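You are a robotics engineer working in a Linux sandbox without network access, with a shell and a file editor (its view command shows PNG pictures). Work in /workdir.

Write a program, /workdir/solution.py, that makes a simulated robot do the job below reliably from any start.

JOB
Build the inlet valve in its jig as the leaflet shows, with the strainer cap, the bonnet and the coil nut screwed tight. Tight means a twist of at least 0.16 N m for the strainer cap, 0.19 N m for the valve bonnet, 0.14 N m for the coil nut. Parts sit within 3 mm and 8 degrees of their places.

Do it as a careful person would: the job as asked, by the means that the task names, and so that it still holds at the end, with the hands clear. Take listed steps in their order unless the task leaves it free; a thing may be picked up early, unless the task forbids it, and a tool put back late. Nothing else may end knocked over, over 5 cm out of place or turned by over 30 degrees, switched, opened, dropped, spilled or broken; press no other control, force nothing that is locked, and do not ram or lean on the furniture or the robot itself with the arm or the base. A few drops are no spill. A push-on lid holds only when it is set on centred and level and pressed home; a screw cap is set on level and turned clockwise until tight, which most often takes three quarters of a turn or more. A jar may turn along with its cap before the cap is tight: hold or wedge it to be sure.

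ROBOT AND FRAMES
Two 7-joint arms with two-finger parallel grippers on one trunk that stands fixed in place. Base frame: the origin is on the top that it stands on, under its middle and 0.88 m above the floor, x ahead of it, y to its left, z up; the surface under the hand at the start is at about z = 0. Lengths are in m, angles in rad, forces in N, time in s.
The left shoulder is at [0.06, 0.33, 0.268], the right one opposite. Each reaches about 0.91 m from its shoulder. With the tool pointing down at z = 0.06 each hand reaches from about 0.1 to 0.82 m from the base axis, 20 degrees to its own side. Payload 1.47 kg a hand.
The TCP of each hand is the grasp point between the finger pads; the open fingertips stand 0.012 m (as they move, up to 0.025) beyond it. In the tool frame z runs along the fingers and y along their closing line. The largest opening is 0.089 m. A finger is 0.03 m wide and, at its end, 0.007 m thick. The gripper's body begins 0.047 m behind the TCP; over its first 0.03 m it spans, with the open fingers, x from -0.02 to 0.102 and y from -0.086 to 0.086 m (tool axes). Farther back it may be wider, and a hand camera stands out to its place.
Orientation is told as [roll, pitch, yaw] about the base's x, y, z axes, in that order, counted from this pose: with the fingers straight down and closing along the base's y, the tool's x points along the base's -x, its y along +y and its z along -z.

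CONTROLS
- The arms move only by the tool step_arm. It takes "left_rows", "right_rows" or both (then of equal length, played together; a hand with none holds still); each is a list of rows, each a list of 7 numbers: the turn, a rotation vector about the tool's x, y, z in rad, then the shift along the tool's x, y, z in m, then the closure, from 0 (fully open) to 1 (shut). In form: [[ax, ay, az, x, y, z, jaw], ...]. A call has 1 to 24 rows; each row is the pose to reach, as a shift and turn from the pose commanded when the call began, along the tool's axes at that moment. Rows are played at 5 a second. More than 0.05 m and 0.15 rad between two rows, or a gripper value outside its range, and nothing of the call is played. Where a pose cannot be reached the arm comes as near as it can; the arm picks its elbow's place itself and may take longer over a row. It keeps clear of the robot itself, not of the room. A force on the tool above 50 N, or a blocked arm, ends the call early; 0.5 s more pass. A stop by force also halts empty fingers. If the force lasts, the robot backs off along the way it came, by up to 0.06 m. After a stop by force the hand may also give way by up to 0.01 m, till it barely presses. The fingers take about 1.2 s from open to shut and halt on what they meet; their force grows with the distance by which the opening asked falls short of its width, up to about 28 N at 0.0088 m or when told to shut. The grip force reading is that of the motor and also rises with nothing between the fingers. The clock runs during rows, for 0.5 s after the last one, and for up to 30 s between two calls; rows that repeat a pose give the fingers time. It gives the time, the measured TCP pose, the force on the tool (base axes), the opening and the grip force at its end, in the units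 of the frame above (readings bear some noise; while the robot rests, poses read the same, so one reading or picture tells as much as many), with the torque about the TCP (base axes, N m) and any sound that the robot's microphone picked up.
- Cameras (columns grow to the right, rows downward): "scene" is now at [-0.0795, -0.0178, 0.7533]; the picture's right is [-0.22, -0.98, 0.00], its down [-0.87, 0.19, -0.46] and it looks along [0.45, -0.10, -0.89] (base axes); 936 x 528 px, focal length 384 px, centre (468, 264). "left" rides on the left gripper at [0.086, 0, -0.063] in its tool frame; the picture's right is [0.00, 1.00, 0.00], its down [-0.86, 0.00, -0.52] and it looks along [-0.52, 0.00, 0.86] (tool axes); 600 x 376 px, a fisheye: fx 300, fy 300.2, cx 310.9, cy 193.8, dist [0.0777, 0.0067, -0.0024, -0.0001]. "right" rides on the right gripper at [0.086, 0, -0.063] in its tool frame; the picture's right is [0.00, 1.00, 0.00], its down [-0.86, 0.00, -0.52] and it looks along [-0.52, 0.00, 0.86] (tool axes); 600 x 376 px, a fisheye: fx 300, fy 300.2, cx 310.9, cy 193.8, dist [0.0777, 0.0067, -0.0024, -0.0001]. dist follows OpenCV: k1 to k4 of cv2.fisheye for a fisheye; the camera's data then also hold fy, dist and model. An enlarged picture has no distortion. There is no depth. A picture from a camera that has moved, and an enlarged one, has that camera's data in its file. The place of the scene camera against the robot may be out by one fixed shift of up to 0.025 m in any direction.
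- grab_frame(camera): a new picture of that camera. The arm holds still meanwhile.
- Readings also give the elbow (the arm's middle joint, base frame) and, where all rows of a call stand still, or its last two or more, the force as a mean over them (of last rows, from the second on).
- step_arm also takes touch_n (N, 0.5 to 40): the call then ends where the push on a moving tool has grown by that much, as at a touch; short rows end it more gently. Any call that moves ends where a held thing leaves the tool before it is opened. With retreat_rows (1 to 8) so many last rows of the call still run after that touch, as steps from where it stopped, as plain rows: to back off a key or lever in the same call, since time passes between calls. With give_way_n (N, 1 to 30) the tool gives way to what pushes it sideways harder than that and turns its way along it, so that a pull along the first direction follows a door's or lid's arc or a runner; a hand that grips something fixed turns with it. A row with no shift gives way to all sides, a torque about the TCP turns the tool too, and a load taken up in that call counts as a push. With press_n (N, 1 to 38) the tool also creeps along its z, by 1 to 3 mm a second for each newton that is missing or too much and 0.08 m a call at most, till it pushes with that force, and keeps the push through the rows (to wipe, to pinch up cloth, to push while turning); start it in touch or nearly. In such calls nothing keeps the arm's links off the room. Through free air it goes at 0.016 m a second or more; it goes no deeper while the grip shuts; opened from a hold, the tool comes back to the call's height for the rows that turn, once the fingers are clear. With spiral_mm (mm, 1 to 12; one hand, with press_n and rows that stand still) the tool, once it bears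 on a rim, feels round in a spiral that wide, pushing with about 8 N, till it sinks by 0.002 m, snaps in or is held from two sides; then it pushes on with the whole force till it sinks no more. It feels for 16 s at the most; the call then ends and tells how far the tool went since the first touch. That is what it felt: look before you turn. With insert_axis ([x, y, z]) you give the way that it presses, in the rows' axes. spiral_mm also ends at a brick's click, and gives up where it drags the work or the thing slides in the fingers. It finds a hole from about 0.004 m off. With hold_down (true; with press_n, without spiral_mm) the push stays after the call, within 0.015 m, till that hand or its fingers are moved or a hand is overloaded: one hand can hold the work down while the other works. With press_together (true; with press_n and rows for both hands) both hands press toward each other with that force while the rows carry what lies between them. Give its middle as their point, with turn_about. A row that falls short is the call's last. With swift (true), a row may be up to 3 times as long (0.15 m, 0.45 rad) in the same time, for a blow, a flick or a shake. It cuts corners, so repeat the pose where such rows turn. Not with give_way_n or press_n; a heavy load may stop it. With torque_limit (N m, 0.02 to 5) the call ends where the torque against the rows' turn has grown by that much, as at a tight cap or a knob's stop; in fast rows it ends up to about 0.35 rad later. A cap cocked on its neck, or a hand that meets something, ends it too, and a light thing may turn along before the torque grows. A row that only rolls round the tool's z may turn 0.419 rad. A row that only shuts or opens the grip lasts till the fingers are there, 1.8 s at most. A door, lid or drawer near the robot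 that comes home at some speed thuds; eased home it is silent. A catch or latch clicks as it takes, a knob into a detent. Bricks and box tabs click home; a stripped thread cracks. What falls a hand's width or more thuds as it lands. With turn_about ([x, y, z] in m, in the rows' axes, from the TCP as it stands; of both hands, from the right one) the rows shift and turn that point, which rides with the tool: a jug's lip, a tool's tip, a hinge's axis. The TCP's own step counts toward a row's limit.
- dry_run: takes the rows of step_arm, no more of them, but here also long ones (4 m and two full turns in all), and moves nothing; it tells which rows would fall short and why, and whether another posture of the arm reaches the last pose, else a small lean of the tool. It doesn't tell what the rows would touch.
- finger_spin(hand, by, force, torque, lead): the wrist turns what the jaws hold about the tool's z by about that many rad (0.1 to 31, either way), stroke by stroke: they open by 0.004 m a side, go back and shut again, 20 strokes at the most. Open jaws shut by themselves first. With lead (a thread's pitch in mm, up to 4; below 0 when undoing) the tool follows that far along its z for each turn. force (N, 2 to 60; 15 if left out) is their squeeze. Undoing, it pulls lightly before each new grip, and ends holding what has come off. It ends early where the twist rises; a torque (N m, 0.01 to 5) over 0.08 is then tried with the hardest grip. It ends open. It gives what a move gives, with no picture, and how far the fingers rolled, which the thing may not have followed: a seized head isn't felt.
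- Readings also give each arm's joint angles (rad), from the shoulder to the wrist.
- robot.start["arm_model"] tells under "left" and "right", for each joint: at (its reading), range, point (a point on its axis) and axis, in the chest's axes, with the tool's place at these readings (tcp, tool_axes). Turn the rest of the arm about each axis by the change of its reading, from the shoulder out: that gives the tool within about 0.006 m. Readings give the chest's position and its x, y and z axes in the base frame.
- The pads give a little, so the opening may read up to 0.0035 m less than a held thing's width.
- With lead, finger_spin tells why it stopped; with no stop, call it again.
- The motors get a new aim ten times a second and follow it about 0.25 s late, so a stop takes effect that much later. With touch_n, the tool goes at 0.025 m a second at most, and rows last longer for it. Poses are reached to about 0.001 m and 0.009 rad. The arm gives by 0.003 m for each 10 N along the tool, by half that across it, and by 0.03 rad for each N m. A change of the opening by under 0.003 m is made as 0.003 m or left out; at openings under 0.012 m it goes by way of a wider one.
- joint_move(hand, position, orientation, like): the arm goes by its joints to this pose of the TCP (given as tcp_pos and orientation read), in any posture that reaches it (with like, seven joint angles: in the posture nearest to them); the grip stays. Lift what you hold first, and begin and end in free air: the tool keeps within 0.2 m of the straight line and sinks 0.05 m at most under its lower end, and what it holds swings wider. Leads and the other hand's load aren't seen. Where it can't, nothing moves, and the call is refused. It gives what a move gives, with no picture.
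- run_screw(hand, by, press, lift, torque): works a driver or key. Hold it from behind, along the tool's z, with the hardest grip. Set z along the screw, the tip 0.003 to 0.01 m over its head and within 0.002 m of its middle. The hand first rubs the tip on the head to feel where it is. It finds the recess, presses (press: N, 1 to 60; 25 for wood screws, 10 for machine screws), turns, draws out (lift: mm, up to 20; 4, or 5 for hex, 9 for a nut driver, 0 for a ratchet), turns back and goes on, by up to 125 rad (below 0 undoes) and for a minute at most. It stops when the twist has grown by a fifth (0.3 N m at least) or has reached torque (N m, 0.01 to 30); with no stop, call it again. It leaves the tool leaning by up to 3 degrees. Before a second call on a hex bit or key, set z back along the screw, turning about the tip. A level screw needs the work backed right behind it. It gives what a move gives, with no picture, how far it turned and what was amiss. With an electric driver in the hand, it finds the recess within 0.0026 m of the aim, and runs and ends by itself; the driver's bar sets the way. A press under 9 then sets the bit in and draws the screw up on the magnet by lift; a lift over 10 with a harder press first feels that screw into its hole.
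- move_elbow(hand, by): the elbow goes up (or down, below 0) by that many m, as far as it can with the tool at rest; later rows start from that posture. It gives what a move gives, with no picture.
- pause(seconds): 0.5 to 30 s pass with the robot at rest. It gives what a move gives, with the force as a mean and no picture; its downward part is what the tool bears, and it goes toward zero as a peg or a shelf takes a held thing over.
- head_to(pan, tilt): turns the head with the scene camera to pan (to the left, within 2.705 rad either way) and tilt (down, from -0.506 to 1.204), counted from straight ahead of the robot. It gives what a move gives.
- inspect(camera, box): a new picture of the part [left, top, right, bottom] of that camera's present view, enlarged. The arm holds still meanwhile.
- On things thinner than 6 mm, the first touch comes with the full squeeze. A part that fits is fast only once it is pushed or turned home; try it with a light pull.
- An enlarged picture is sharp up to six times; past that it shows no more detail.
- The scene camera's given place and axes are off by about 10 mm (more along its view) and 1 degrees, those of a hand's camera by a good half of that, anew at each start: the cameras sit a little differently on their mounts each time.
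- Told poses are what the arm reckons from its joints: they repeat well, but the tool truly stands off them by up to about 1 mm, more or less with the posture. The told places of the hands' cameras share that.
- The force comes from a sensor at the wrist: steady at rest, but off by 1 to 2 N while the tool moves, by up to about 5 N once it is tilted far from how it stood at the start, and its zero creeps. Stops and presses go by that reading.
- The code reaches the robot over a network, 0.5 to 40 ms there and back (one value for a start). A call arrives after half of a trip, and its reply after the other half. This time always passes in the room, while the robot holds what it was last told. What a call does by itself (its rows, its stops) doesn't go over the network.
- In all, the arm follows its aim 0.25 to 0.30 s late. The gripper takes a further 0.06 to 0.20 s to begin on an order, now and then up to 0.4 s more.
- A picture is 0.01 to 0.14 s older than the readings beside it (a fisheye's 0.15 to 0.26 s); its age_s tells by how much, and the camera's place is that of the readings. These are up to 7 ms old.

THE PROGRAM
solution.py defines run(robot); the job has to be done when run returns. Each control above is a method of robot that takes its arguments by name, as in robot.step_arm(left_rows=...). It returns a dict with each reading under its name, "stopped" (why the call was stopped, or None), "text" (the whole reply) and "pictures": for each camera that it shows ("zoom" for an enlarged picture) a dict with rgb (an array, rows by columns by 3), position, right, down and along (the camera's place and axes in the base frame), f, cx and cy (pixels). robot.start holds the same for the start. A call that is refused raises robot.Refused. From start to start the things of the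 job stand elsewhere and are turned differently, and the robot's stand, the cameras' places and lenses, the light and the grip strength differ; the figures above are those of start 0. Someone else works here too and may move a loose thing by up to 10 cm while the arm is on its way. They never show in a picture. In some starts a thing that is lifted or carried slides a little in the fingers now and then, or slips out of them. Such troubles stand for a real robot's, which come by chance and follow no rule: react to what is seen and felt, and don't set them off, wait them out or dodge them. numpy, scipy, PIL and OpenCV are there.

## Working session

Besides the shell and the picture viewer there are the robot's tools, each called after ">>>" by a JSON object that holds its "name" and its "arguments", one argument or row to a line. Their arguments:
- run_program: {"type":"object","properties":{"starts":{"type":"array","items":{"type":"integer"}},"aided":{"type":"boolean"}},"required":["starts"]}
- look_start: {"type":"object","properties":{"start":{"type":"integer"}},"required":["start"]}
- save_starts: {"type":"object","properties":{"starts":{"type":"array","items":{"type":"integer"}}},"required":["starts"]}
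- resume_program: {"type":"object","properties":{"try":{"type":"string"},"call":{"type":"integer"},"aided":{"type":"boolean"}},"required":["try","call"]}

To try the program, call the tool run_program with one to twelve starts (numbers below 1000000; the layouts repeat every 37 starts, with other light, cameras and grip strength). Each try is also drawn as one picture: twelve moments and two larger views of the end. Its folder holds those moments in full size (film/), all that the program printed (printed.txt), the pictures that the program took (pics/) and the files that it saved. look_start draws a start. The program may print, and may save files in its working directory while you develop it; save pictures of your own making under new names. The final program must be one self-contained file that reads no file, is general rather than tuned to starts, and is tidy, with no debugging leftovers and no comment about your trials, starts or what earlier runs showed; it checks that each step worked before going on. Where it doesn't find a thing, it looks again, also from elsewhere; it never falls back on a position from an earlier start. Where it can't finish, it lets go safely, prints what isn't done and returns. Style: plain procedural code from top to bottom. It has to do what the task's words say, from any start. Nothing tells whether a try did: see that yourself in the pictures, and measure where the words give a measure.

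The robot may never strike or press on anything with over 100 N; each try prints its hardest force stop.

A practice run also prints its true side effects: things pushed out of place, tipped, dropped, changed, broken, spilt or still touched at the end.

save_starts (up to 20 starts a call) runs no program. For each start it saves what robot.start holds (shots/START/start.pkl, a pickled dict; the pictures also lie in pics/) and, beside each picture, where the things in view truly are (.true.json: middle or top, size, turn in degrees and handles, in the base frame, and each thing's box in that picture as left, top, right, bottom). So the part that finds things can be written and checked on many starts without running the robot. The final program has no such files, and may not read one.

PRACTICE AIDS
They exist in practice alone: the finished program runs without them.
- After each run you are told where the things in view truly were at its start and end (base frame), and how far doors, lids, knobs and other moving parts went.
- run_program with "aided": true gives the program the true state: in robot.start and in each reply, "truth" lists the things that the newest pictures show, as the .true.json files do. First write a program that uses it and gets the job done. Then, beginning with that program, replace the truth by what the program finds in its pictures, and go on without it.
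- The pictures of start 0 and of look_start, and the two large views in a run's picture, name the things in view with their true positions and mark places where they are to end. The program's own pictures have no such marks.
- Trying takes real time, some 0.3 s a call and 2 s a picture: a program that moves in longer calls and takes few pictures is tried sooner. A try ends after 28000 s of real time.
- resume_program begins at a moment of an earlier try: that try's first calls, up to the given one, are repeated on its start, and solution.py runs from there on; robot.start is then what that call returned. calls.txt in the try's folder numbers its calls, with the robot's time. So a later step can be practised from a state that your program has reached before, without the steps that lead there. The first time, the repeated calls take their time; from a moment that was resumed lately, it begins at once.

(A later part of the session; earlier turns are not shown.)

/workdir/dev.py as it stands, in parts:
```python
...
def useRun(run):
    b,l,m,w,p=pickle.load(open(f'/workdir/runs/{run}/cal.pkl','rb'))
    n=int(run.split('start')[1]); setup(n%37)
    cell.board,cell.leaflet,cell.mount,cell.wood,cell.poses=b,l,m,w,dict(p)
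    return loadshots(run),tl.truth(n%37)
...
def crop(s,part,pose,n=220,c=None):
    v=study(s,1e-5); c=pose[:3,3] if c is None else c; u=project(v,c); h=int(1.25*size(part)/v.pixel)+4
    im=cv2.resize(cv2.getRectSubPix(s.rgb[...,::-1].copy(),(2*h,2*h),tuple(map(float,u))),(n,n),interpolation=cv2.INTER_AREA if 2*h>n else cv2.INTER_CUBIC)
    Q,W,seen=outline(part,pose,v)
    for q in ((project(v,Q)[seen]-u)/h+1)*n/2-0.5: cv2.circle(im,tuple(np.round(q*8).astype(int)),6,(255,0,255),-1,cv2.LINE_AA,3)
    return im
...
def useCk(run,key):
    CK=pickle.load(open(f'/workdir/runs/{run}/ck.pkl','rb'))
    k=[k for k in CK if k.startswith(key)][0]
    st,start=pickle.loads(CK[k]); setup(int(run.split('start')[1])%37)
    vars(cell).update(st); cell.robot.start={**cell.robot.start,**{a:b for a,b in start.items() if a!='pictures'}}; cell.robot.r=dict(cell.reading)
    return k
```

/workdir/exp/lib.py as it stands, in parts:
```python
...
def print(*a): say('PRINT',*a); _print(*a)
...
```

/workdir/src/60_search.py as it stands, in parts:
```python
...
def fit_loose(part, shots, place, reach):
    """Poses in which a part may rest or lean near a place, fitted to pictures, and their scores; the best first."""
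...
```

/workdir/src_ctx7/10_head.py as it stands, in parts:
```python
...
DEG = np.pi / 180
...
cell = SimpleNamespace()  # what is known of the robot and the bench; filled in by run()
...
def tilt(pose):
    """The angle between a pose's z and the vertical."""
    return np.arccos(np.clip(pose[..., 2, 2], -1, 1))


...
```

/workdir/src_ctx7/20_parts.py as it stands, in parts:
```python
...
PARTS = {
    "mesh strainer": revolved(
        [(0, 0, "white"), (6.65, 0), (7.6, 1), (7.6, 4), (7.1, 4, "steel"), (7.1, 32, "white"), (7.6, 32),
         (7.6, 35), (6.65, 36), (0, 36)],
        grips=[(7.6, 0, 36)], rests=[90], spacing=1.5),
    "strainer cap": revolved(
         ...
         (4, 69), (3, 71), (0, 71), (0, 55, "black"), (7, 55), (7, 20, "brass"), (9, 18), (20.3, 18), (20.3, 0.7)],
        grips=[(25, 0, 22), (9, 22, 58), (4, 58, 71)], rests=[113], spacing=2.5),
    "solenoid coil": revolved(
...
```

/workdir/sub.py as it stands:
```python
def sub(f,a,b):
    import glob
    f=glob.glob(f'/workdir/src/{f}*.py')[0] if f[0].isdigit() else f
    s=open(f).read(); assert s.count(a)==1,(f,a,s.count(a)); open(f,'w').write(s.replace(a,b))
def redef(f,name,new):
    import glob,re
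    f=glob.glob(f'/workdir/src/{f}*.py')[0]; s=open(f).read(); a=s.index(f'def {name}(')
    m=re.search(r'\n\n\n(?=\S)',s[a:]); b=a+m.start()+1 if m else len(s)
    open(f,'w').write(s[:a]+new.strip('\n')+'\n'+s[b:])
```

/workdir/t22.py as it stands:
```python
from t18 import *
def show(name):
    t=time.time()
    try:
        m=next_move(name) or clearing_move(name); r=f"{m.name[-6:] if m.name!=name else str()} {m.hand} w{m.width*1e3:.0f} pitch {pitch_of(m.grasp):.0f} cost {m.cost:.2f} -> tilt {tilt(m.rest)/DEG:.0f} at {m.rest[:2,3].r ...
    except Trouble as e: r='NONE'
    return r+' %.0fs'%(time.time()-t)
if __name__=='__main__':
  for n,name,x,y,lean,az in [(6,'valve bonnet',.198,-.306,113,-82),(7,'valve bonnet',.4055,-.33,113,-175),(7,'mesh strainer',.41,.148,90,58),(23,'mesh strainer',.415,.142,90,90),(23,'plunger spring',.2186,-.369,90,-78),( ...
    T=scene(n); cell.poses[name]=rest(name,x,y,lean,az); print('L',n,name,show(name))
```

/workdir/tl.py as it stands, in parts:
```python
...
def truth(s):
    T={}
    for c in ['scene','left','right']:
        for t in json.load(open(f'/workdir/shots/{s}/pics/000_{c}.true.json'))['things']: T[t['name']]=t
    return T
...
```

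```bash
cd /workdir; cat src/50_sight.py src/52_fit.py src/55_bench.py; cat exp/lib.py; cat tl.py
```

```text
# ---------------------------------------------------------------- pictures

CAMERA = frame([0.086, 0, -0.063], turn([0, -0.5411, 0]) @ turn(90 * DEG * UP))  # in tool axes


def fisheye_pixels(lens, points):
    """Pixels of points, given in the axes of a hand camera."""
    off_axis = length(points[..., :2]) + 1e-9
    angle = np.arctan2(off_axis, points[..., 2])
    bent = angle * np.polyval(np.r_[lens["dist"][::-1], 1], angle ** 2)
    return points[..., :2] * (bent / off_axis)[..., None] * [lens["f"], lens["fy"]] + [lens["cx"], lens["cy"]]


def photograph(hand, target, radius):
    """An enlarged picture of the ball around a place, from a hand at rest."""
    lens = cell.robot.start["pictures"][hand]
    local = carry(inverse(tool(hand) @ cell.mount[hand]), target[None])[0]
    half = np.clip(lens["f"] * radius / length(local), 40, 180)
    middle = fisheye_pixels(lens, local).clip(half, np.array(lens["rgb"].shape[1::-1]) - 1 - half)
    box = np.r_[middle - half, middle + half].round().astype(int).tolist()
    picture = order("inspect", camera=hand, box=box)["pictures"]["zoom"]
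    return SimpleNamespace(hand=hand, tool=tool(hand), rgb=picture["rgb"], focal=picture["f"],
                           centre=np.array([picture["cx"], picture["cy"]]), target=target, range=length(local),
                           screens=[])


def look_at(hand, target, radius, distance, side=UP, seen_from=()):
    """A picture of a place from as near the given side and distance as there is room, unlike the views already had."""
    grid = np.meshgrid(COMPASS, [-0.3, 0, 0.27, 0.54, 0.8], distance + np.array([0, 0.02, 0.07]))
    yaws, pitches, distances = (values.ravel() for values in grid)
    poses = pointing_down((0, 0, 0), yaws, pitches)
    cameras = poses @ cell.mount[hand]
    sides = -cameras[:, :3, 2]
    poses = frame(target + distances[:, None] * sides - cameras[:, :3, 3]) @ poses
    costs = length(sides - unit(side)) + 0.3 * (pitches > 0.6) + 8 * (distances - distance)
    for earlier in seen_from:
        costs = costs + 3 * (0.7 - length(sides - unit(earlier - target))).clip(0)
    lines = target + sides[:, None] * np.geomspace(0.008, distance, 25)[:, None]
    solids = obstacles(hand)
    beside = gaps(dots(target[None]), solids)
    hidden = ((beside.clip(max=0.01) - gaps(dots(lines), solids)) * (beside > 0)).max(-1).clip(0)
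    if go_to_best(hand, poses, costs + 100 * hidden) is None:
        return None
    if cell.closure[hand] > 0.01 and gaps(carry_balls(tool(hand), padded_hand(WIDEST)), solids).min() > 0:
        set_fingers(hand, WIDEST)
    else:
        order("pause", seconds=0.5)
    return photograph(hand, target, radius)


def tones(rgb):
    """Logarithms of red/green, blue/green and brightness."""
    red, green, blue = np.moveaxis(np.log(np.float32(rgb) + 15), -1, 0)
    return np.stack([red - green, blue - green, green], -1)


def study(shot, pixel):
    """Maps of the edges and finishes in a picture, at so many metres a pixel."""
    side = min(round(len(shot.rgb) * shot.range / shot.focal / pixel), len(shot.rgb))
    scale = side / len(shot.rgb)
    rgb = cv2.resize(np.float32(shot.rgb), (side, side), interpolation=cv2.INTER_AREA)
    levels = cv2.GaussianBlur(np.log(rgb + 25), (0, 0), 0.7)
    across, down = cv2.Sobel(levels, -1, 1, 0, scale=1 / 8), cv2.Sobel(levels, -1, 0, 1, scale=1 / 8)
    tensor = np.dstack([across ** 2 - down ** 2, 2 * across * down, across ** 2 + down ** 2])
    tensor = tensor.reshape(side, side, 3, 3).sum(-1)
    grain = max(6 * np.median(tensor[..., 2]), 0.03 ** 2)
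    soft = cv2.GaussianBlur(tensor, (0, 0), 0.7)
    colour = tones(rgb) - cell.wood[shot.hand]
    maps = [soft[..., 0] / (soft[..., 2] + grain), soft[..., 1] / (soft[..., 2] + grain)]
    maps += [1 / (1 + ((((colour - mean) / spread) ** 2).sum(-1) / 4) ** 2) for mean, spread in FINISHES.values()]
    busy = cv2.GaussianBlur(soft[..., 2] / (soft[..., 2] + grain), (0, 0), 1.5)
    maps[2 + list(FINISHES).index("steel")] *= (2 * busy).clip(0, 1)  # plain grey is the bench
    return SimpleNamespace(pose=shot.tool @ cell.mount[shot.hand], screens=shot.screens, tensor=tensor,
                           focal=shot.focal * scale, centre=(shot.centre + 0.5) * scale - 0.5,
                           pixel=shot.range / shot.focal / scale, grain=grain, maps=np.float32(maps),
                           foreign=(length(colour[..., :2]) / 0.08 - 1).clip(0, 1))


def project(view, points):
    local = (points - view.pose[:3, 3]) @ view.pose[:3, :3]
    return view.centre + view.focal * local[..., :2] / local[..., 2:]


def rays(view, pixels):
    """Directions from the camera through pixels."""
    local = np.concatenate([(pixels - view.centre) / view.focal, np.ones(pixels.shape[:-1] + (1,))], -1)
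    return unit(local @ view.pose[:3, :3].T)


def in_frame(view, pixels):
    return ((pixels > 1) & (pixels < len(view.tensor) - 2)).all(-1)


def sample(image, pixels):
    flat = np.float32(pixels).reshape(-1, 2)
    padded = np.r_[flat, np.zeros((-len(flat) % 1024, 2), np.float32)].reshape(-1, 1024, 2)
    values = cv2.remap(image, padded, None, cv2.INTER_LINEAR).reshape(-1, *image.shape[2:])
    return values[:len(flat)].reshape(pixels.shape[:-1] + image.shape[2:])


def traced(view, points, ways):
    """Pixels of edge points, the normals there, and how far each piece of edge is foreshortened."""
    pixels = project(view, points)
    step = project(view, points + 0.1 * MM * ways) - pixels
    squarely = length(np.cross(ways, unit(points - view.pose[:3, 3])))
    return pixels, unit(step)[..., ::-1] * [-1, 1], squarely


def doubled(normals):
    """Cosine and sine of twice the normals' angle, which is how the edge maps tell directions."""
    return np.stack([normals[..., 0] ** 2 - normals[..., 1] ** 2, 2 * normals[..., 0] * normals[..., 1]], -1)


def nearest_edges(view, pixels, normals, gate):
    """How far along its normal each point is from a likely edge of its direction, and how clear that is."""
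    steps = np.arange(-np.ceil(gate) - 2, np.ceil(gate) + 2.1)
    tensor = sample(view.tensor, pixels[..., None, :] + steps[:, None] * normals[..., None, :])
    aligned = (tensor[..., :2] * doubled(normals)[..., None, :]).sum(-1)
    power = np.log((aligned + tensor[..., 2]).clip(1e-9))
    before, here, after = power[..., :-2], power[..., 1:-1], power[..., 2:]
    offsets = steps[1:-1] + (0.5 * (before - after) / np.minimum(before - 2 * here + after, -1e-6)).clip(-1, 1)
    clarity = (aligned / (tensor[..., 2] + view.grain))[..., 1:-1].clip(0) * ((here >= before) & (here > after))
    clarity = clarity * np.exp(-(offsets / gate) ** 2)
    best = clarity.argmax(-1)[..., None]
    return np.take_along_axis(offsets, best, -1)[..., 0], np.take_along_axis(clarity, best, -1)[..., 0]


# ---------------------------------------------------------------- fitting outlines

COLOUR_WEIGHT = 0.4  # against edges
FIXED = 1e-6  # the leeway of what is known


def match_maps(part, poses, view, reach):
    """How well each pose matches a view when its picture is shifted by so many pixels at most."""
    points, ways, seen = outline(part, poses, view)
    pixels, normals, squarely = traced(view, points, ways)
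    edges = doubled(normals) * shares(seen * squarely)[..., None]
    skin, facing = surface(part, poses, view)
    layers = np.r_[np.repeat([0, 1], points.shape[1]), 2 + part.skin[:, 5].astype(int)]
    pixels = np.concatenate([pixels, pixels, project(view, skin)], 1)
    weights = np.float32(np.c_[edges[..., 0], edges[..., 1], COLOUR_WEIGHT * shares(facing)] * in_frame(view, pixels))
    padded = np.pad(view.maps, ((0, 0), (reach, reach), (reach, reach)))
    windows = np.lib.stride_tricks.sliding_window_view(padded, (2 * reach + 1, 2 * reach + 1), (1, 2))
    return np.array([np.tensordot(weight[used], windows[layers[used], spots[used, 1], spots[used, 0]], 1)
                     for spots, weight, used in zip(pixels.round().astype(int), weights, weights != 0)])


def slide(part, poses, views, reach):
    """Each pose slid over the bench, by so many pixels at most, to where it matches the views best."""
    steps = np.arange(-reach, reach + 1) * views[0].pixel
    shifts = np.stack(np.meshgrid(steps, steps, 0), -1).reshape(-1, 3)
    shifts = shifts[length(shifts[:, :2]) <= steps[-1]]
    middle, matches = poses[:, :3, 3].mean(0), 0
    for view in views:
        moves = (project(view, middle + shifts) - project(view, middle)).round().astype(int)
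        most = np.abs(moves).max()
        matches = matches + match_maps(part, poses, view, most)[:, moves[:, 1] + most, moves[:, 0] + most]
    return frame(shifts[matches.argmax(1)]) @ poses, matches.max(1) / len(views)


def shares(weights):
    return weights / (weights.sum(-1, keepdims=True) + 1e-9)


def refine(part, poses, views, leeway, gates=(2.5, 2, 1.5, 1.5), anchors=None):
    """Poses drawn to the edges in the views; leeway is how freely they shift and turn from their anchors."""
    anchors = poses if anchors is None else anchors
    for gate in gates:
        places, axes = poses[:, :3, 3], poses[:, :3, :3]
        back = np.c_[anchors[:, :3, 3] - places, turn_vector(anchors[:, :3, :3] @ np.swapaxes(axes, 1, 2))]
        normal, pull = np.diag(1 / leeway ** 2), back / leeway ** 2
        for view in views:
            points, ways, seen = outline(part, poses, view)
            pixels, normals, squarely = traced(view, points, ways)
            offsets, clarity = nearest_edges(view, pixels, normals, gate)
            planes = np.concatenate([view.focal * normals, ((view.centre - pixels) * normals).sum(-1)[..., None]], -1)
            planes = planes @ view.pose[:3, :3].T / ((points - view.pose[:3, 3]) @ view.pose[:3, 2:3])
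            slopes = np.concatenate([planes, np.cross(points - places[:, None], planes)], -1)
            weighted = np.swapaxes(slopes * (clarity * seen * squarely * in_frame(view, pixels))[..., None], 1, 2)
            normal, pull = normal + weighted @ slopes, pull + (weighted @ offsets[..., None])[..., 0]
        step = np.linalg.solve(normal, pull[..., None])[..., 0]
        poses = frame(places + step[:, :3], turn(step[:, 3:]) @ axes)
    return poses


def likeness(part, poses, view):
    """For each pose, the share of its edges and the share of its colours that the view bears out."""
    points, ways, seen = outline(part, poses, view)
    pixels, normals, squarely = traced(view, points, ways)
    clarity = nearest_edges(view, pixels, normals, 1.5)[1]
    skin, facing = surface(part, poses, view)
    spots = project(view, skin)
    columns, rows = np.moveaxis(spots.round().astype(int).clip(0, len(view.tensor) - 1), -1, 0)
    colours = view.maps[2 + part.skin[:, 5].astype(int), rows, columns]
    return ((clarity * shares(seen * squarely) * in_frame(view, pixels)).sum(-1),
            (colours * shares(facing) * in_frame(view, spots)).sum(-1))


def leeway(shift, swing):
    return np.r_[np.broadcast_to(shift, 3), np.broadcast_to(swing, 3)]


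# ---------------------------------------------------------------- finding the bench and the cameras' mounts

VALVE = frame([-0.035, 0.006, 0.0295])  # midway between the middles of the ports, from the board's middle
CALIBRATION_VIEWS = [(31, 180, 0.3), (31, 90, 0.17), (0, 0, 0.2), (31, 0, 0.18), (48, -45, 0.26), (31, -90, 0.17)]
PORTS = {"large port": frame([0, -0.034, 0]), "small port": frame([0, 0.034, 0])}


def fit_sheet(thing, shot, place, slack):
    """The pose on the bench of the board or the leaflet, looked for around a place, and how well it fits."""
    poses = np.concatenate([frame(place + lift * UP) @ spin(np.arange(-30, 31, 2) * DEG) for lift in (-slack, 0, slack)])
    poses, matches = slide(thing, poses, [study(shot, 4 * MM)], 48)
    poses = poses[np.argsort(-matches)[:6]]
    for pixel in (4 * MM, 2 * MM):
        view = study(shot, pixel)
        poses = refine(thing, poses, [view], leeway([0.02, 0.02, 0.7 * slack], [FIXED, FIXED, 0.1]))
    edges, colours = likeness(thing, poses, view)
    best = (edges + colours).argmax()
    return raised(poses[best], -poses[best, 2, 3]), edges[best]


def find_sheet(name, thing, place, distance, side):
    """Looks for the board or the leaflet, if need be from several places; gives its pose and the picture."""
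    for aside in (0, -0.1, 0.1, -0.2, 0.2):
        target = place + [0, aside, 0]
        shot = look_at("left", target, 0.75 * distance, distance, side)
        if shot:
            pose, fit = fit_sheet(thing, shot, target, 15 * MM)
            if fit > 0.6:
                return pose, shot
    raise Trouble(f"the {name} isn't in sight")


def fit_mount(hand, shots):
    """Works out where a hand's camera sits, and where the valve is, from pictures of the empty ports."""
    def ports(guess):
        return cell.board @ VALVE @ frame([*guess[6:8], 0]) @ spin(guess[8]) @ np.array(list(PORTS.values()))

    def necks(poses):
        return carry(poses, PARTS["large port"].half * UP[None])[:, 0]

    def misses(guess):
        for shot, view in zip(shots, views):
            view.pose = shot.tool @ CAMERA @ nudge(guess[:6])
        errors = [project(view, necks(ports(guess))) - pixels for view, pixels in zip(views, sightings)]
        return np.ravel(errors) * pixel / MM

    guess = np.zeros(9)
    for pixel, reaches, depths in ((1.2 * MM, (32, 8), np.arange(-24, 25, 8)), (0.6 * MM, (7, 7), [-3, 0, 3]),
                                   (0.3 * MM, (3, 3), [0]), (0.3 * MM, (2, 2), [0])):
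        cell.mount[hand] = CAMERA @ nudge(guess[:6])
        views, sightings = [study(shot, pixel) for shot in shots], []
        for view in views:
            found, drift = [], np.zeros(3)
            for name, pose, reach in zip(PORTS, ports(guess), reaches):
                poses = frame(drift + np.outer(depths, view.pose[:3, 2]) * MM) @ pose
                poses, matches = slide(PARTS[name], poses, [view], reach)
                found.append(refine(PARTS[name], poses[[matches.argmax()]], [view], leeway(5 * pixel, 0.5 * DEG))[0])
                drift = found[-1][:3, 3] - pose[:3, 3]
            sightings.append(project(view, necks(np.array(found))))
        guess = least_squares(misses, guess, x_scale=MM, loss="soft_l1", f_scale=0.5 * pixel / MM).x
    cell.mount[hand] = CAMERA @ nudge(guess[:6])
    cell.poses.update(zip(PORTS, ports(guess)))
    return misses(guess).std() * MM


def calibrate(hand):
    """Measures a hand's camera against the valve, from all round."""
    take_turn(hand)
    target = carry(cell.board @ VALVE, PARTS["large port"].half * UP[None])[0]
    for swing in (0, 45, -30):
        shots = [look_at(hand, target, 0.075, distance, polar(np.sin(lean * DEG), (heading + swing) * DEG, np.cos(lean * DEG)))
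                 for lean, heading, distance in CALIBRATION_VIEWS]
        shots = [shot for shot in shots if shot]
        if len(shots) > 4:
            cell.wood[hand] = np.median([tones(shot.rgb[::8, ::8]) for shot in shots], (0, 1, 2))
            if fit_mount(hand, shots) < 0.6 * MM:
                return
        cell.mount[hand] = CAMERA
    raise Trouble(f"the {hand} camera doesn't make out the valve's ports")


def find_bench():
    """Finds the board, the leaflet and the valve, and where the hand cameras sit."""
    cell.board, overview = find_sheet("kit board", BOARD, np.array([0.3, -0.1, BOARD_TOP]), 0.55, UP)
    park("left")
    ease_away("right")
    take_turn("left")
    cell.leaflet, behind = find_sheet("leaflet", LEAFLET, cell.board[:3, 3] + [0.21, 0, 0], 0.48, UP - [0.4, 0, 0])
    calibrate("left")
    cell.board = fit_sheet(BOARD, overview, cell.board[:3, 3] + BOARD_TOP * UP, 1 * MM)[0]
    cell.leaflet = fit_sheet(LEAFLET, behind, cell.leaflet[:3, 3], 1 * MM)[0]
    calibrate("right")
import pickle, time, base64, zlib, traceback
JM=[]; SHOTS=[]; TT={}; TAG=['']; CK={}
np.set_printoptions(suppress=True,linewidth=170,precision=4)
LOG=[]
def say(*a): LOG.append(f"[{cell.reading['t']:6.1f}] "+' '.join(map(str,a)))
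_print=print
def print(*a): say('PRINT',*a); _print(*a)
def desc(P): return f"({P[0,3]*1e3:.1f},{P[1,3]*1e3:.1f},{P[2,3]*1e3:.1f}) tilt {tilt(P)/DEG:.1f} az {np.arctan2(P[1,2],P[0,2])/DEG:.0f}"
def pitch_of(T): return np.arctan2(T[2,0],-T[2,2])/DEG
_photo=photograph
def photograph(hand,target,radius):
    s=_photo(hand,target,radius)
    SHOTS.append(SimpleNamespace(**{**vars(s),'rgb':cv2.imencode('.jpg',s.rgb,[1,97,cv2.IMWRITE_JPEG_SAMPLING_FACTOR,cv2.IMWRITE_JPEG_SAMPLING_FACTOR_444])[1],'views':{},'tag':TAG[0],'target':np.array(target),'width':opening(hand),
        't':cell.reading['t'],'held':cell.held and SimpleNamespace(**vars(cell.held)),'poses':dict(cell.poses),'fitted':list(cell.fitted),'truth':dict(TT)}))
    return s
_order=order
def order(control,**k):
    q0=joints(k['hand']) if control=='joint_move' else None
    try: r=_order(control,**k)
    except cell.robot.Refused as e:
        say('    REFUSED',control,str(e)[:60],q0,np.round(k.get('like',[]),2)); JM.append((cell.reading['t'],k.get('hand'),q0,k.get('like'),None)); raise
    if q0 is not None:
        q1=joints(k['hand']); JM.append((cell.reading['t'],k['hand'],q0,k['like'],q1))
        if np.abs(q1-k['like']).max()>0.2: say('    POSTURE',k['hand'],q0.round(2),'like',np.round(k['like'],2),'got',q1.round(2))
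    tr=r.get('truth') or []
    for t in (tr['things'] if isinstance(tr,dict) else tr): TT[t['name']]=t
    odd=[x for x in r if x not in KEYS and not any(w in x for w in('mean force','joints allow','times; it has','stopped in row'))]
    h=k.get('hand') or ('left' if 'left_rows' in k else 'right' if 'right_rows' in k else cell.hand)
    st=r.get('stopped')
    if st or odd or control=='finger_spin' or 'press_n' in k:
        say('   ',control,{a:b for a,b in k.items() if 'rows' not in a and a not in('like','position','orientation','hand')},'->',st and st.replace("the force on the tool changed by as much as was asked; the commanded pose now lies on the row's line, as far along as the tool got",'TOUCH'),{x:r[x] for x in odd if x not in str(st)} or '','xyz',(tool(h)[:3,3]*1e3).round(1),'F',r.get(h+'_contact_force'),'T',r.get(h+'_wrist_torque'),'w %.1f'%(opening(h)*1e3))
    if VERBOSE and control in VERBOSE: say(r['text'])
    return r
VERBOSE=[]
KEYS={'stopped','text','t','chest position','chest axes','head pan, tilt','pictures','arm_model','truth'}|{h+'_'+k for h in HANDS for k in('tcp_pos','orientation','contact_force','wrist_torque','grip_width','gripper_force','joint angles','elbow')}
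def wrap(fn,before=None,after=None):
    f=globals()[fn]
    def g(*a,**k):
        if before: before(*a,**k)
        r=f(*a,**k)
        if after: after(r,*a,**k)
        return r
    globals()[fn]=g
def checkpoint(name):
    st={k:v for k,v in vars(cell).items() if k!='robot'}
    st['reading']={k:v for k,v in cell.reading.items() if k not in('pictures','text')}
    s=cell.robot.start
    start={'arm_model':s['arm_model'],'chest position':s['chest position'],'pictures':{h:{**s['pictures'][h],'rgb':np.zeros(s['pictures'][h]['rgb'].shape[:2]+(0,))} for h in HANDS}}
    CK[name+'@%.1f'%cell.reading['t']]=pickle.dumps((st,start))
def save():
    checkpoint('end'); pickle.dump(JM,open('jm.pkl','wb'))
    open('log.txt','w').write('\n'.join(LOG)+'\n')
    pickle.dump(SHOTS,open('shots.pkl','wb')); pickle.dump(TT,open('truth.pkl','wb')); pickle.dump(CK,open('ck.pkl','wb'))
    pickle.dump((cell.board,cell.leaflet,cell.mount,cell.wood,cell.poses),open('cal.pkl','wb'))
def tagged(t): TAG[0]=t
def err(name):
    if name in TT and name in cell.poses: return 'truth '+str(np.array(TT[name]['centre'])*1e3)+' tilt '+str(TT[name]['tilt'])
    return ''
wrap('find_bench',lambda: tagged('bench'))
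wrap('survey',lambda s: (tagged('tile'),say('survey',s)))
wrap('measure',lambda n,p: tagged('m:'+n),lambda r,n,p: say('measure',n,desc(cell.poses[n]) if r else ('NOT at',p),err(n)))
wrap('put_in',lambda n,a: (CUR.__setitem__(0,n),checkpoint(n),say('=====' if not a else '--again',n)))
wrap('grip',lambda m: (tagged('p:'+m.name),say('pick',m.hand,m.name,'pitch %.0f w %.1f cost %.2f'%(pitch_of(m.grasp),m.width*1e3,m.cost),m.posture.round(1))),lambda r,m: say('  picked w %.1f grip %.1f'%(opening(m.hand)*1e3,cell.reading[m.hand+'_gripper_force']),'held',cell.held.pose[:3,3]*1e3,'F',cell.reading[m.hand+'_contact_force']))
wrap('set_down',lambda l,n: (tagged('s:'+cell.held.name),say('set_down',desc(n))))
wrap('release',lambda: say('  release pitch %.0f'%pitch_of(tool(cell.hand)),desc(tool(cell.hand)@cell.held.pose)))
wrap('look_at_seat',lambda n: tagged('c:'+n))
def seatsay(r,n,shots):
    d=inverse(seat(n))@r[0]
    say('  seated? d',(r[0][:3,3]-seat(n)[:3,3]).round(4)*1e3,'tilt %.1f yaw %.1f score %.2f'%(tilt(d)/DEG,np.arctan2(d[1,0],d[0,0])/DEG,r[1]),err(n),TT.get(n,{}).get('yaw'))
wrap('fit_seated',None,seatsay)
def heldsay(r,shot,held):
    d=r[1][:3,3]-r[0][:3,3]; a=turn_vector(r[1][:3,:3]@held.pose[:3,:3].T)[1]/DEG
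    say('  in hand dx %.1f dz %.1f swing %.1f score %.2f %.2f'%(d[0]*1e3,d[2]*1e3,a,r[2],r[3]),'SLID' if r[3]>r[2]+0.12 else '')
wrap('fit_held',None,heldsay)
wrap('insert',lambda n: (checkpoint('insert '+n),tagged('i:'+n)))
wrap('lower',None,lambda r,*a,**k: say('  lowered, above goal by %.1f'%(r*1e3)))
wrap('screw_on',lambda n: checkpoint('screw '+n))
wrap('recover',lambda: checkpoint('recover '+CUR[0]))
CUR=['']
_sight=sight
def sight(name,shot,*a):
    P=cell.poses[name]; r=_sight(name,shot,*a)
    say('  sight',name,r,'moved',(cell.poses[name]-P)[:3,3]*1e3,err(name)); return r
class Proxy:
    def __init__(s,robot,start): s._r=robot; s.start={**robot.start,**start}
    def __getattr__(s,k): return getattr(s._r,k)
def restore(robot):
    st,start=pickle.loads(zlib.decompress(base64.b64decode(RESUME[1])))
    vars(cell).update(st); cell.robot=Proxy(robot,start)
RESUME=None
_run=run
def run(robot):
    t0=time.time()
    try:
        if RESUME: restore(robot); resumed(RESUME[0])
        else: _run(robot)
    except Exception: say(traceback.format_exc()); _print('EXC',traceback.format_exc().strip().split('\n')[-1])
    finally:
        save(); print('real',round(time.time()-t0),'cpu',round(time.process_time()),'MB',__import__('resource').getrusage(0).ru_maxrss//1024)
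def resumed(key):
    name=key.split('@')[0]
    if name not in STEPS:
        what,name=name.split(' ',1); CUR[0]=name
        if what=='recover': works(recover); works(locate,name); works(put_in,name,True) or works(recover)
        else:
            if what=='insert': insert(name)
            screw_on(name) if STEPS[name][3] else release()
            accept(name)
        if not unfitted(): check_coil()
    build_valve(); park(cell.hand); print(unfitted())
import json,pickle
PARTS=['mesh strainer','strainer cap','valve diaphragm','valve plunger','plunger spring','valve bonnet','solenoid coil','coil nut']
def truth(s):
    T={}
    for c in ['scene','left','right']:
        for t in json.load(open(f'/workdir/shots/{s}/pics/000_{c}.true.json'))['things']: T[t['name']]=t
    return T
def start(s): return pickle.load(open(f'/workdir/shots/{s}/start.pkl','rb'))
```

```bash
cd /workdir; cat > t50.py <<'E'
import tl
for n in range(37):
    T=tl.truth(n)
    s=[]
    for p in tl.PARTS:
        if p not in T: s.append(f'{p[-6:]}:?'); continue
        t=T[p]
        if t['tilt']>3: s.append(f"{p[-6:]}:{t['tilt']:.0f}@({t['centre'][0]:.3f},{t['centre'][1]:.3f},{t['centre'][2]:.3f})")
    print(n,' '.join(s))
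E
python3 t50.py; cat t18.py; cat t48.py; ls runs | tail -20
```

```text
0 lunger:90@(0.464,-0.255,0.006) bonnet:113@(0.394,-0.005,0.029)
1 bonnet:126@(0.445,-0.275,0.023)
2 bonnet:113@(0.205,-0.344,0.029)
3 bonnet:113@(0.401,-0.188,0.029) il nut:32@(0.149,-0.113,0.010)
4 phragm:113@(0.114,-0.167,0.012) bonnet:113@(0.096,-0.062,0.017)
5 bonnet:113@(0.209,-0.087,0.029)
6 bonnet:113@(0.200,-0.305,0.029)
7 rainer:90@(0.410,0.148,0.008) bonnet:113@(0.406,-0.330,0.029)
8 bonnet:113@(0.165,-0.080,0.029) d coil:22@(0.455,-0.187,0.025)
9 bonnet:126@(0.453,-0.270,0.024)
10 bonnet:113@(0.379,-0.266,0.029) d coil:25@(0.146,-0.114,0.026)
11 bonnet:114@(0.179,-0.053,0.029)
12 bonnet:113@(0.413,0.042,0.029)
13 bonnet:113@(0.420,-0.261,0.029)
14 phragm:32@(0.148,0.098,0.016) bonnet:113@(0.305,0.083,0.029)
15 bonnet:113@(0.480,-0.161,0.017)
16 bonnet:113@(0.478,-0.158,0.017) d coil:90@(0.221,-0.453,0.019)
17 er cap:88@(0.132,-0.136,0.016) bonnet:113@(0.412,-0.164,0.029)
18 bonnet:126@(0.441,-0.254,0.024)
19 bonnet:113@(0.425,-0.208,0.029)
20 rainer:90@(0.135,-0.107,0.008) er cap:90@(0.342,0.088,0.016) phragm:45@(0.226,0.078,0.018) bonnet:113@(0.197,-0.036,0.029)
21 bonnet:114@(0.418,-0.338,0.029)
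22 bonnet:113@(0.304,0.014,0.029)
23 rainer:90@(0.415,0.142,0.008) er cap:90@(0.133,-0.098,0.016) spring:90@(0.219,-0.370,0.006) bonnet:113@(0.402,0.025,0.029)
24 er cap:29@(0.180,0.134,0.018) bonnet:113@(0.334,-0.330,0.029)
25 lunger:90@(0.212,0.141,0.006) bonnet:113@(0.188,-0.335,0.029)
26 lunger:90@(0.139,-0.252,0.006) bonnet:126@(0.443,0.080,0.023)
27 bonnet:90@(0.433,0.009,0.037)
28 phragm:31@(0.452,0.012,0.016) lunger:90@(0.461,-0.276,0.006) bonnet:113@(0.295,0.008,0.029) il nut:47@(0.150,-0.111,0.012)
29 phragm:44@(0.449,-0.226,0.017) lunger:90@(0.470,0.015,0.006) bonnet:113@(0.336,-0.113,0.029)
30 bonnet:113@(0.245,-0.265,0.029)
31 spring:90@(0.250,-0.373,0.006) bonnet:113@(0.196,-0.048,0.029)
32 bonnet:113@(0.197,-0.120,0.029)
33 bonnet:113@(0.398,-0.170,0.029)
34 bonnet:126@(0.188,-0.373,0.024) d coil:24@(0.337,-0.378,0.024)
35 spring:90@(0.312,-0.387,0.006) bonnet:96@(0.434,-0.167,0.023)
36 bonnet:96@(0.239,-0.359,0.023)
from dev import *
def pitch_of(T): return np.arctan2(T[2,0],-T[2,2])/DEG
def rest(name,x,y,lean,az):
    P=along([x,y,0],polar(np.sin(lean*DEG),az*DEG,np.cos(lean*DEG)))
    return raised(P,ground(P[:3,3])+depth_below(PARTS[name],P))
def scene(n):
    T=setup(n); cell.fitted=list(PORTS); cell.poses.update({k:cell.board@VALVE@v for k,v in PORTS.items()}); return T
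def why(name):
    P=cell.poses[name]; sol=obstacles('right',[name])
    tools,widths,costs=grasps(name,sol); print(name,P[:3,3],'grasps',len(tools))
    if not len(tools): return
    held=inverse(tools)@P; sc=settings(name,held,widths,upright_tilts(name))[1]; sl=settings(name,held,widths,PARTS[name].rests[:1])[1]
    key=np.c_[tools[:,:3,2],tools[:,:3,0],widths].round(2)+0.0; o=(costs+np.minimum(sc,5)).argsort(); o=o[np.unique(key[o],axis=0,return_index=True)[1]]
    for w in np.unique(widths):
      for sgn in (1,-1):
        k=[i for i in o if widths[i]==w and np.sign(tools[i,:3,1]@np.cross(UP,P[:3,2]))==sgn]; k.sort(key=lambda i:pitch_of(tools[i]))
        if not k: continue
        s=f' w{w*1e3:.0f} s{sgn:+d} '
        for h in HANDS:
            solids=obstacles(h,[name]); r=arm_room(h,tools[k],w,solids)
            q,ok=postures(h,tools[k]); g=arm_gaps(h,q,solids,hand_balls(w+SLACK))
            print(s,h[0],' '.join(f"{pitch_of(tools[i]):.0f}{'U' if sc[i]<9 else 'L' if sl[i]<9 else '-'}:"+(f"{x*1e3:.0f}" if x>0.002 else 'ik' if not a else f"#{gg.argmin()%(len(solids)+2)}{'f' if gg.argmin()>len(solids)+1 else ''}") for i,x,a,gg in zip(k,r,ok,g)))
if __name__=='__main__':
    for n,name,x,y,lean,az in [(6,'valve bonnet',.198,-.306,113,-82),(7,'valve bonnet',.4055,-.33,113,4),(7,'mesh strainer',.41,.148,90,58),(23,'plunger spring',.2186,-.369,90,None),(35,'plunger spring',.312,-.388,90,None)]:
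        T=scene(n)
        for r in pickle.load(open('fits.pkl','rb')):
            if int(r[0][9:])%37==n and r[1]==name: az=np.arctan2(r[2][1,2],r[2][0,2])/DEG; print('fit az',az,tilt(r[2])/DEG)
        cell.poses[name]=rest(name,x,y,lean,az); why(name)
from t22 import *
import os
seen=set()
for d in sorted(glob.glob('runs/0[23]*'),reverse=True):
    run=d[5:]; n=int(run.split('start')[1])%37
    if n in seen or not os.path.exists(d+'/ck.pkl'): continue
    try: useCk(run,'mesh strainer')
    except Exception: continue
    seen.add(n); cell.failed=[]
    for name in STEPS:
        P=cell.poses[name]
        if name in EITHER_WAY_UP and tilt(P)>100*DEG: P=cell.poses[name]=P@frame(axes=turn([np.pi,0,0]))
        if name=='solenoid coil':
            for o in list(STEPS)[:6]: cell.poses[o]=seat(o); cell.fitted.append(o)
        if not(tilt(P)<4*DEG and top_grasps(name)): print('L',n,name,P[:2,3].round(3),'tilt %.0f'%(tilt(P)/DEG),show(name),flush=True)
        if name not in cell.fitted and name!='valve bonnet' or name=='valve bonnet': cell.poses[name]=seat(name); cell.fitted.append(name)
print(sorted(set(range(37))-seen))
032_start1145
033_start1138
034_start1112
034_start1115
034_start1122
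034_start1123
034_start1129
034_start1131
034_start1132
034_start1140
035_start1131
036_start1140
037_start1120
037_start1125
037_start1128
037_start1136
037_start1137
037_start1142
037_start1143
037_start1144
```

```bash
cd /workdir; cp -r src src_ctx8; python3 - <<'E'
from sub import *
sub('20','(4, 58, 71)], rests=[113], spacing=2.5','(4, 58, 71)], rests=[113, 90], spacing=2.5')
E
grep -n "bonnet\|survey" runs/037_start1137/log.txt | head -30
cat > t51.py <<'E'
from t22 import *
S,T=useRun('037_start1137')
print(useCk('037_start1137','mesh strainer'))
ms=[s for s in S if s.tag=='m:valve bonnet']
print(len(ms),[ (round(s.t),s.target.round(3)) for s in ms][:12])
part=PARTS['valve bonnet']
t=time.time()
for k in range(0,min(len(ms),6),3):
    P,sc=fit_loose(part,ms[k:k+3],ms[k].target,0.6*part.size+0.01); print(P[0,:3,3],tilt(P[0])/DEG,sc[:3],time.time()-t)
    cell.poses['valve bonnet']=P[0]; print(show('valve bonnet'))
E
python3 t51.py
```

```text
4:[  71.4] survey 0
7:[ 128.7] measure valve bonnet ('NOT at', array([0.4331, 0.0056, 0.0291])) 
8:[ 148.1] measure valve bonnet ('NOT at', array([ 0.4983, -0.3885,  0.0171])) 
9:[ 152.8] measure valve bonnet ('NOT at', array([ 0.3087, -0.0569,  0.0291])) 
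10:[ 171.1] measure valve bonnet ('NOT at', array([0.4331, 0.0056, 0.0291])) 
11:[ 187.6] measure valve bonnet ('NOT at', array([ 0.2623, -0.128 ,  0.0716])) 
12:[ 197.0] measure valve bonnet ('NOT at', array([ 0.4983, -0.3885,  0.0171])) 
13:[ 201.7] measure valve bonnet ('NOT at', array([ 0.2825, -0.0933,  0.0672])) 
14:[ 209.1] measure valve bonnet ('NOT at', array([ 0.3381, -0.0634,  0.0503])) 
15:[ 209.1] survey 1
16:[ 261.6] measure valve bonnet ('NOT at', array([0.3594, 0.0815, 0.0291])) 
17:[ 267.2] measure valve bonnet ('NOT at', array([0.3911, 0.1079, 0.0291])) 
18:[ 292.5] measure valve bonnet ('NOT at', array([ 0.2558, -0.1131,  0.0651])) 
19:[ 312.4] measure valve bonnet ('NOT at', array([0.3594, 0.0815, 0.0291])) 
20:[ 319.1] measure valve bonnet ('NOT at', array([ 0.3181, -0.0846,  0.0678])) 
21:[ 319.1] survey 2
23:[ 372.4] measure valve bonnet ('NOT at', array([0.3572, 0.0841, 0.0346])) 
24:[ 385.2] measure valve bonnet ('NOT at', array([0.3893, 0.0919, 0.0291])) 
25:[ 421.1] measure valve bonnet ('NOT at', array([0.3572, 0.0841, 0.0346])) 
26:[ 434.7] measure valve bonnet ('NOT at', array([ 0.2691, -0.1421,  0.0582])) 
27:[ 452.8] measure valve bonnet ('NOT at', array([ 0.2736, -0.1139,  0.0781])) 
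28:[ 452.8] survey 3
29:[ 510.0] measure valve bonnet ('NOT at', array([0.3532, 0.083 , 0.0317])) 
30:[ 521.8] measure valve bonnet ('NOT at', array([0.3732, 0.1098, 0.0291])) 
31:[ 526.0] measure valve bonnet ('NOT at', array([0.3945, 0.1115, 0.0291])) 
32:[ 532.0] measure valve bonnet ('NOT at', array([ 0.4385, -0.3784,  0.0291])) 
33:[ 562.1] measure valve bonnet ('NOT at', array([0.3532, 0.083 , 0.0317])) 
34:[ 579.6] measure valve bonnet ('NOT at', array([0.3732, 0.1098, 0.0291])) 
35:[ 585.5] measure valve bonnet ('NOT at', array([ 0.2801, -0.1375,  0.048 ])) 
36:[ 594.9] measure valve bonnet ('NOT at', array([0.3945, 0.1115, 0.0291])) 
mesh strainer@696.4
132 [(129, array([0.433, 0.006, 0.029])), (148, array([ 0.498, -0.389,  0.017])), (153, array([ 0.309, -0.057,  0.029])), (171, array([0.433, 0.006, 0.029])), (188, array([ 0.262, -0.128,  0.072])), (197, array([ 0.498, -0.389,  0.017])), (202, array([ 0.283, -0.093,  0.067])), (209, array([ 0.338, -0.063,  0.05 ])), (251, array([0.359, 0.082, 0.029])), (256, array([0.359, 0.082, 0.029])), (262, array([0.359, 0.082, 0.029])), (267, array([0.391, 0.108, 0.029]))]
[0.401  0.0202 0.0291] 112.99999996942437 [0.1337 0.1282 0.1274] 4.015382528305054
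 right w18 pitch -30 cost 1.80 -> tilt 6 at [ 0.41 -0.24] q [ 0.8  0.   0.1  2.5 -0.9  0.5 -1.4] 2s
[ 0.4533 -0.0125  0.0291] 113.00000001304994 [0.1314 0.1307 0.1292] 9.552761316299438
 right w18 pitch 0 cost 0.31 -> tilt 113 at [0.4  0.04] q [ 0.7  0.2  0.   2.1 -0.   0.8 -2.5] 16s
```

```bash
cd /workdir; grep -n "measure\|=====\|again\|PRINT" runs/037_start1144/log.txt | head -50; ls runs/037_start1144 runs/037_start1144/film
```

```text
5:[ 103.0] measure coil nut (278.3,-286.1,19.0) tilt 0.0 az -90 truth [ 278. -286.   19.] tilt 0
6:[ 125.0] measure valve diaphragm (419.3,-308.1,22.0) tilt 0.0 az -90 truth [ 419. -308.   22.] tilt 0
8:[ 163.9] measure valve bonnet (188.5,-373.5,22.9) tilt 125.7 az -69 truth [ 188. -373.   24.] tilt 126
9:[ 196.7] measure solenoid coil (333.6,-376.2,24.9) tilt 25.1 az -90 truth [ 337. -378.   24.] tilt 24
10:[ 213.8] measure strainer cap (395.5,66.0,24.0) tilt 0.0 az -90 truth [395.  66.  24.] tilt 0
11:[ 228.1] measure mesh strainer (222.4,19.1,30.0) tilt 0.0 az -90 truth [222.  19.  30.] tilt 0
12:[ 252.8] measure valve plunger ('NOT at', array([ 0.3153, -0.3692,  0.0185])) 
14:[ 268.3] measure valve plunger (222.5,84.2,33.0) tilt 0.0 az -90 truth [222.  84.  33.] tilt 0
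16:[ 282.3] measure plunger spring (333.5,-60.2,20.0) tilt 0.0 az -90 truth [333. -60.  20.] tilt 0
17:[ 282.3] ===== mesh strainer
27:[ 324.2] ===== strainer cap
38:[ 468.7] ===== valve diaphragm
47:[ 513.3] measure valve diaphragm (405.5,-239.5,22.0) tilt 0.0 az -90 truth [ 405. -239.   22.] tilt 0
57:[ 554.0] ===== valve plunger
67:[ 592.7] ===== plunger spring
78:[ 665.0] measure valve bonnet (188.7,-373.6,23.2) tilt 125.7 az -69 truth [ 188. -373.   24.] tilt 126
79:[ 665.0] ===== valve bonnet
80:[ 665.0] PRINT Trouble: there is no room to take the valve bonnet.
82:[ 695.2] measure valve bonnet (188.6,-373.7,23.2) tilt 125.5 az -69 truth [ 188. -373.   24.] tilt 126
83:[ 695.2] --again valve bonnet
84:[ 695.2] PRINT Trouble: there is no room to take the valve bonnet.
86:[ 716.5] measure valve bonnet (188.6,-373.7,22.9) tilt 125.6 az -68 truth [ 188. -373.   24.] tilt 126
87:[ 716.5] --again valve bonnet
88:[ 716.5] PRINT Trouble: there is no room to take the valve bonnet.
95:[ 776.4] measure valve bonnet (188.8,-373.6,23.5) tilt 125.5 az -68 truth [ 188. -373.   24.] tilt 126
96:[ 776.4] --again valve bonnet
97:[ 776.4] PRINT Trouble: there is no room to take the valve bonnet.
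100:[ 814.0] measure valve bonnet (188.8,-373.6,23.5) tilt 125.5 az -68 truth [ 188. -373.   24.] tilt 126
101:[ 814.0] --again valve bonnet
102:[ 814.0] PRINT Trouble: there is no room to take the valve bonnet.
104:[ 848.7] measure valve bonnet (188.6,-373.5,23.5) tilt 125.6 az -69 truth [ 188. -373.   24.] tilt 126
105:[ 848.7] --again valve bonnet
106:[ 848.7] PRINT Trouble: there is no room to take the valve bonnet.
108:[ 871.9] measure valve bonnet (188.5,-373.8,23.1) tilt 125.6 az -68 truth [ 188. -373.   24.] tilt 126
109:[ 871.9] --again valve bonnet
110:[ 871.9] PRINT Trouble: there is no room to take the valve bonnet.
112:[ 910.7] measure valve bonnet (188.8,-373.6,23.4) tilt 125.6 az -69 truth [ 188. -373.   24.] tilt 126
113:[ 910.7] --again valve bonnet
114:[ 910.7] PRINT Trouble: there is no room to take the valve bonnet.
116:[ 943.7] measure valve bonnet (188.8,-373.7,23.5) tilt 125.7 az -68 truth [ 188. -373.   24.] tilt 126
117:[ 943.7] --again valve bonnet
118:[ 943.7] PRINT Trouble: there is no room to take the valve bonnet.
120:[ 978.7] measure valve bonnet (188.6,-373.7,23.4) tilt 125.8 az -69 truth [ 188. -373.   24.] tilt 126
121:[ 978.7] --again valve bonnet
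122:[ 978.7] PRINT Trouble: there is no room to take the valve bonnet.
123:[ 988.3] PRINT Not done: valve bonnet, solenoid coil, coil nut.
runs/037_start1144:
cal.pkl
calls.txt
ck.pkl
film
film.png
jm.pkl
log.txt
pics
printed.txt
shots.pkl
solution.py
truth.pkl

runs/037_start1144/film:
00_0s.png
01_35s.png
02_57s.png
03_91s.png
04_148s.png
05_196s.png
06_278s.png
07_344s.png
08_566s.png
09_783s.png
10_870s.png
11_988s.png
```

```bash
cd /workdir; cat > t51.py <<'E'
from t22 import *
S,T=useRun('037_start1137')
print(useCk('037_start1137','mesh strainer'))
ms=[s for s in S if s.tag=='m:valve bonnet']
part=PARTS['valve bonnet']
t=time.time()
ims=[]
for grp in ([0],[3],[8],[8,9,10]):
    sh=[ms[i] for i in grp]
    P,sc=fit_loose(part,sh,sh[0].target,0.6*part.size+0.01); print(grp,P[0,:3,3],tilt(P[0])/DEG,sc[:3],time.time()-t)
    ims+=[crop(s,part,P[0],260) for s in sh]
    cell.poses['valve bonnet']=P[0]; print(show('valve bonnet'))
cv2.imwrite('pics/a.png',np.hstack(ims))
E
python3 t51.py
```

```text
mesh strainer@696.4
[0] [ 0.454  -0.0123  0.0291] 113.00000001554416 [0.3847 0.3822 0.3812] 1.3346779346466064
 right w18 pitch 0 cost 0.31 -> tilt 113 at [0.4  0.04] q [ 0.7  0.2  0.   2.1 -0.   0.8 -2.5] 15s
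[3] [ 0.4533 -0.0125  0.0291] 113.00000001304994 [0.3941 0.3922 0.3877] 18.09122920036316
 right w18 pitch 0 cost 0.31 -> tilt 113 at [0.4  0.04] q [ 0.7  0.2  0.   2.1 -0.   0.8 -2.5] 17s
[8] [0.3572 0.0831 0.0367] 90.00000001137907 [0.9369 0.9344 0.9343] 36.43273401260376
 right w50 pitch 5 cost 0.35 -> tilt 113 at [0.37 0.04] q [ 0.9  0.3 -0.   2.   0.1  0.9 -1.8] 18s
[8, 9, 10] [0.3568 0.083  0.0367] 90.00000000695637 [0.9077 0.9068 0.9061] 58.29105043411255
 right w50 pitch 5 cost 0.35 -> tilt 113 at [0.37 0.04] q [ 0.9  0.3 -0.   2.   0.1  0.9 -1.8] 19s
```

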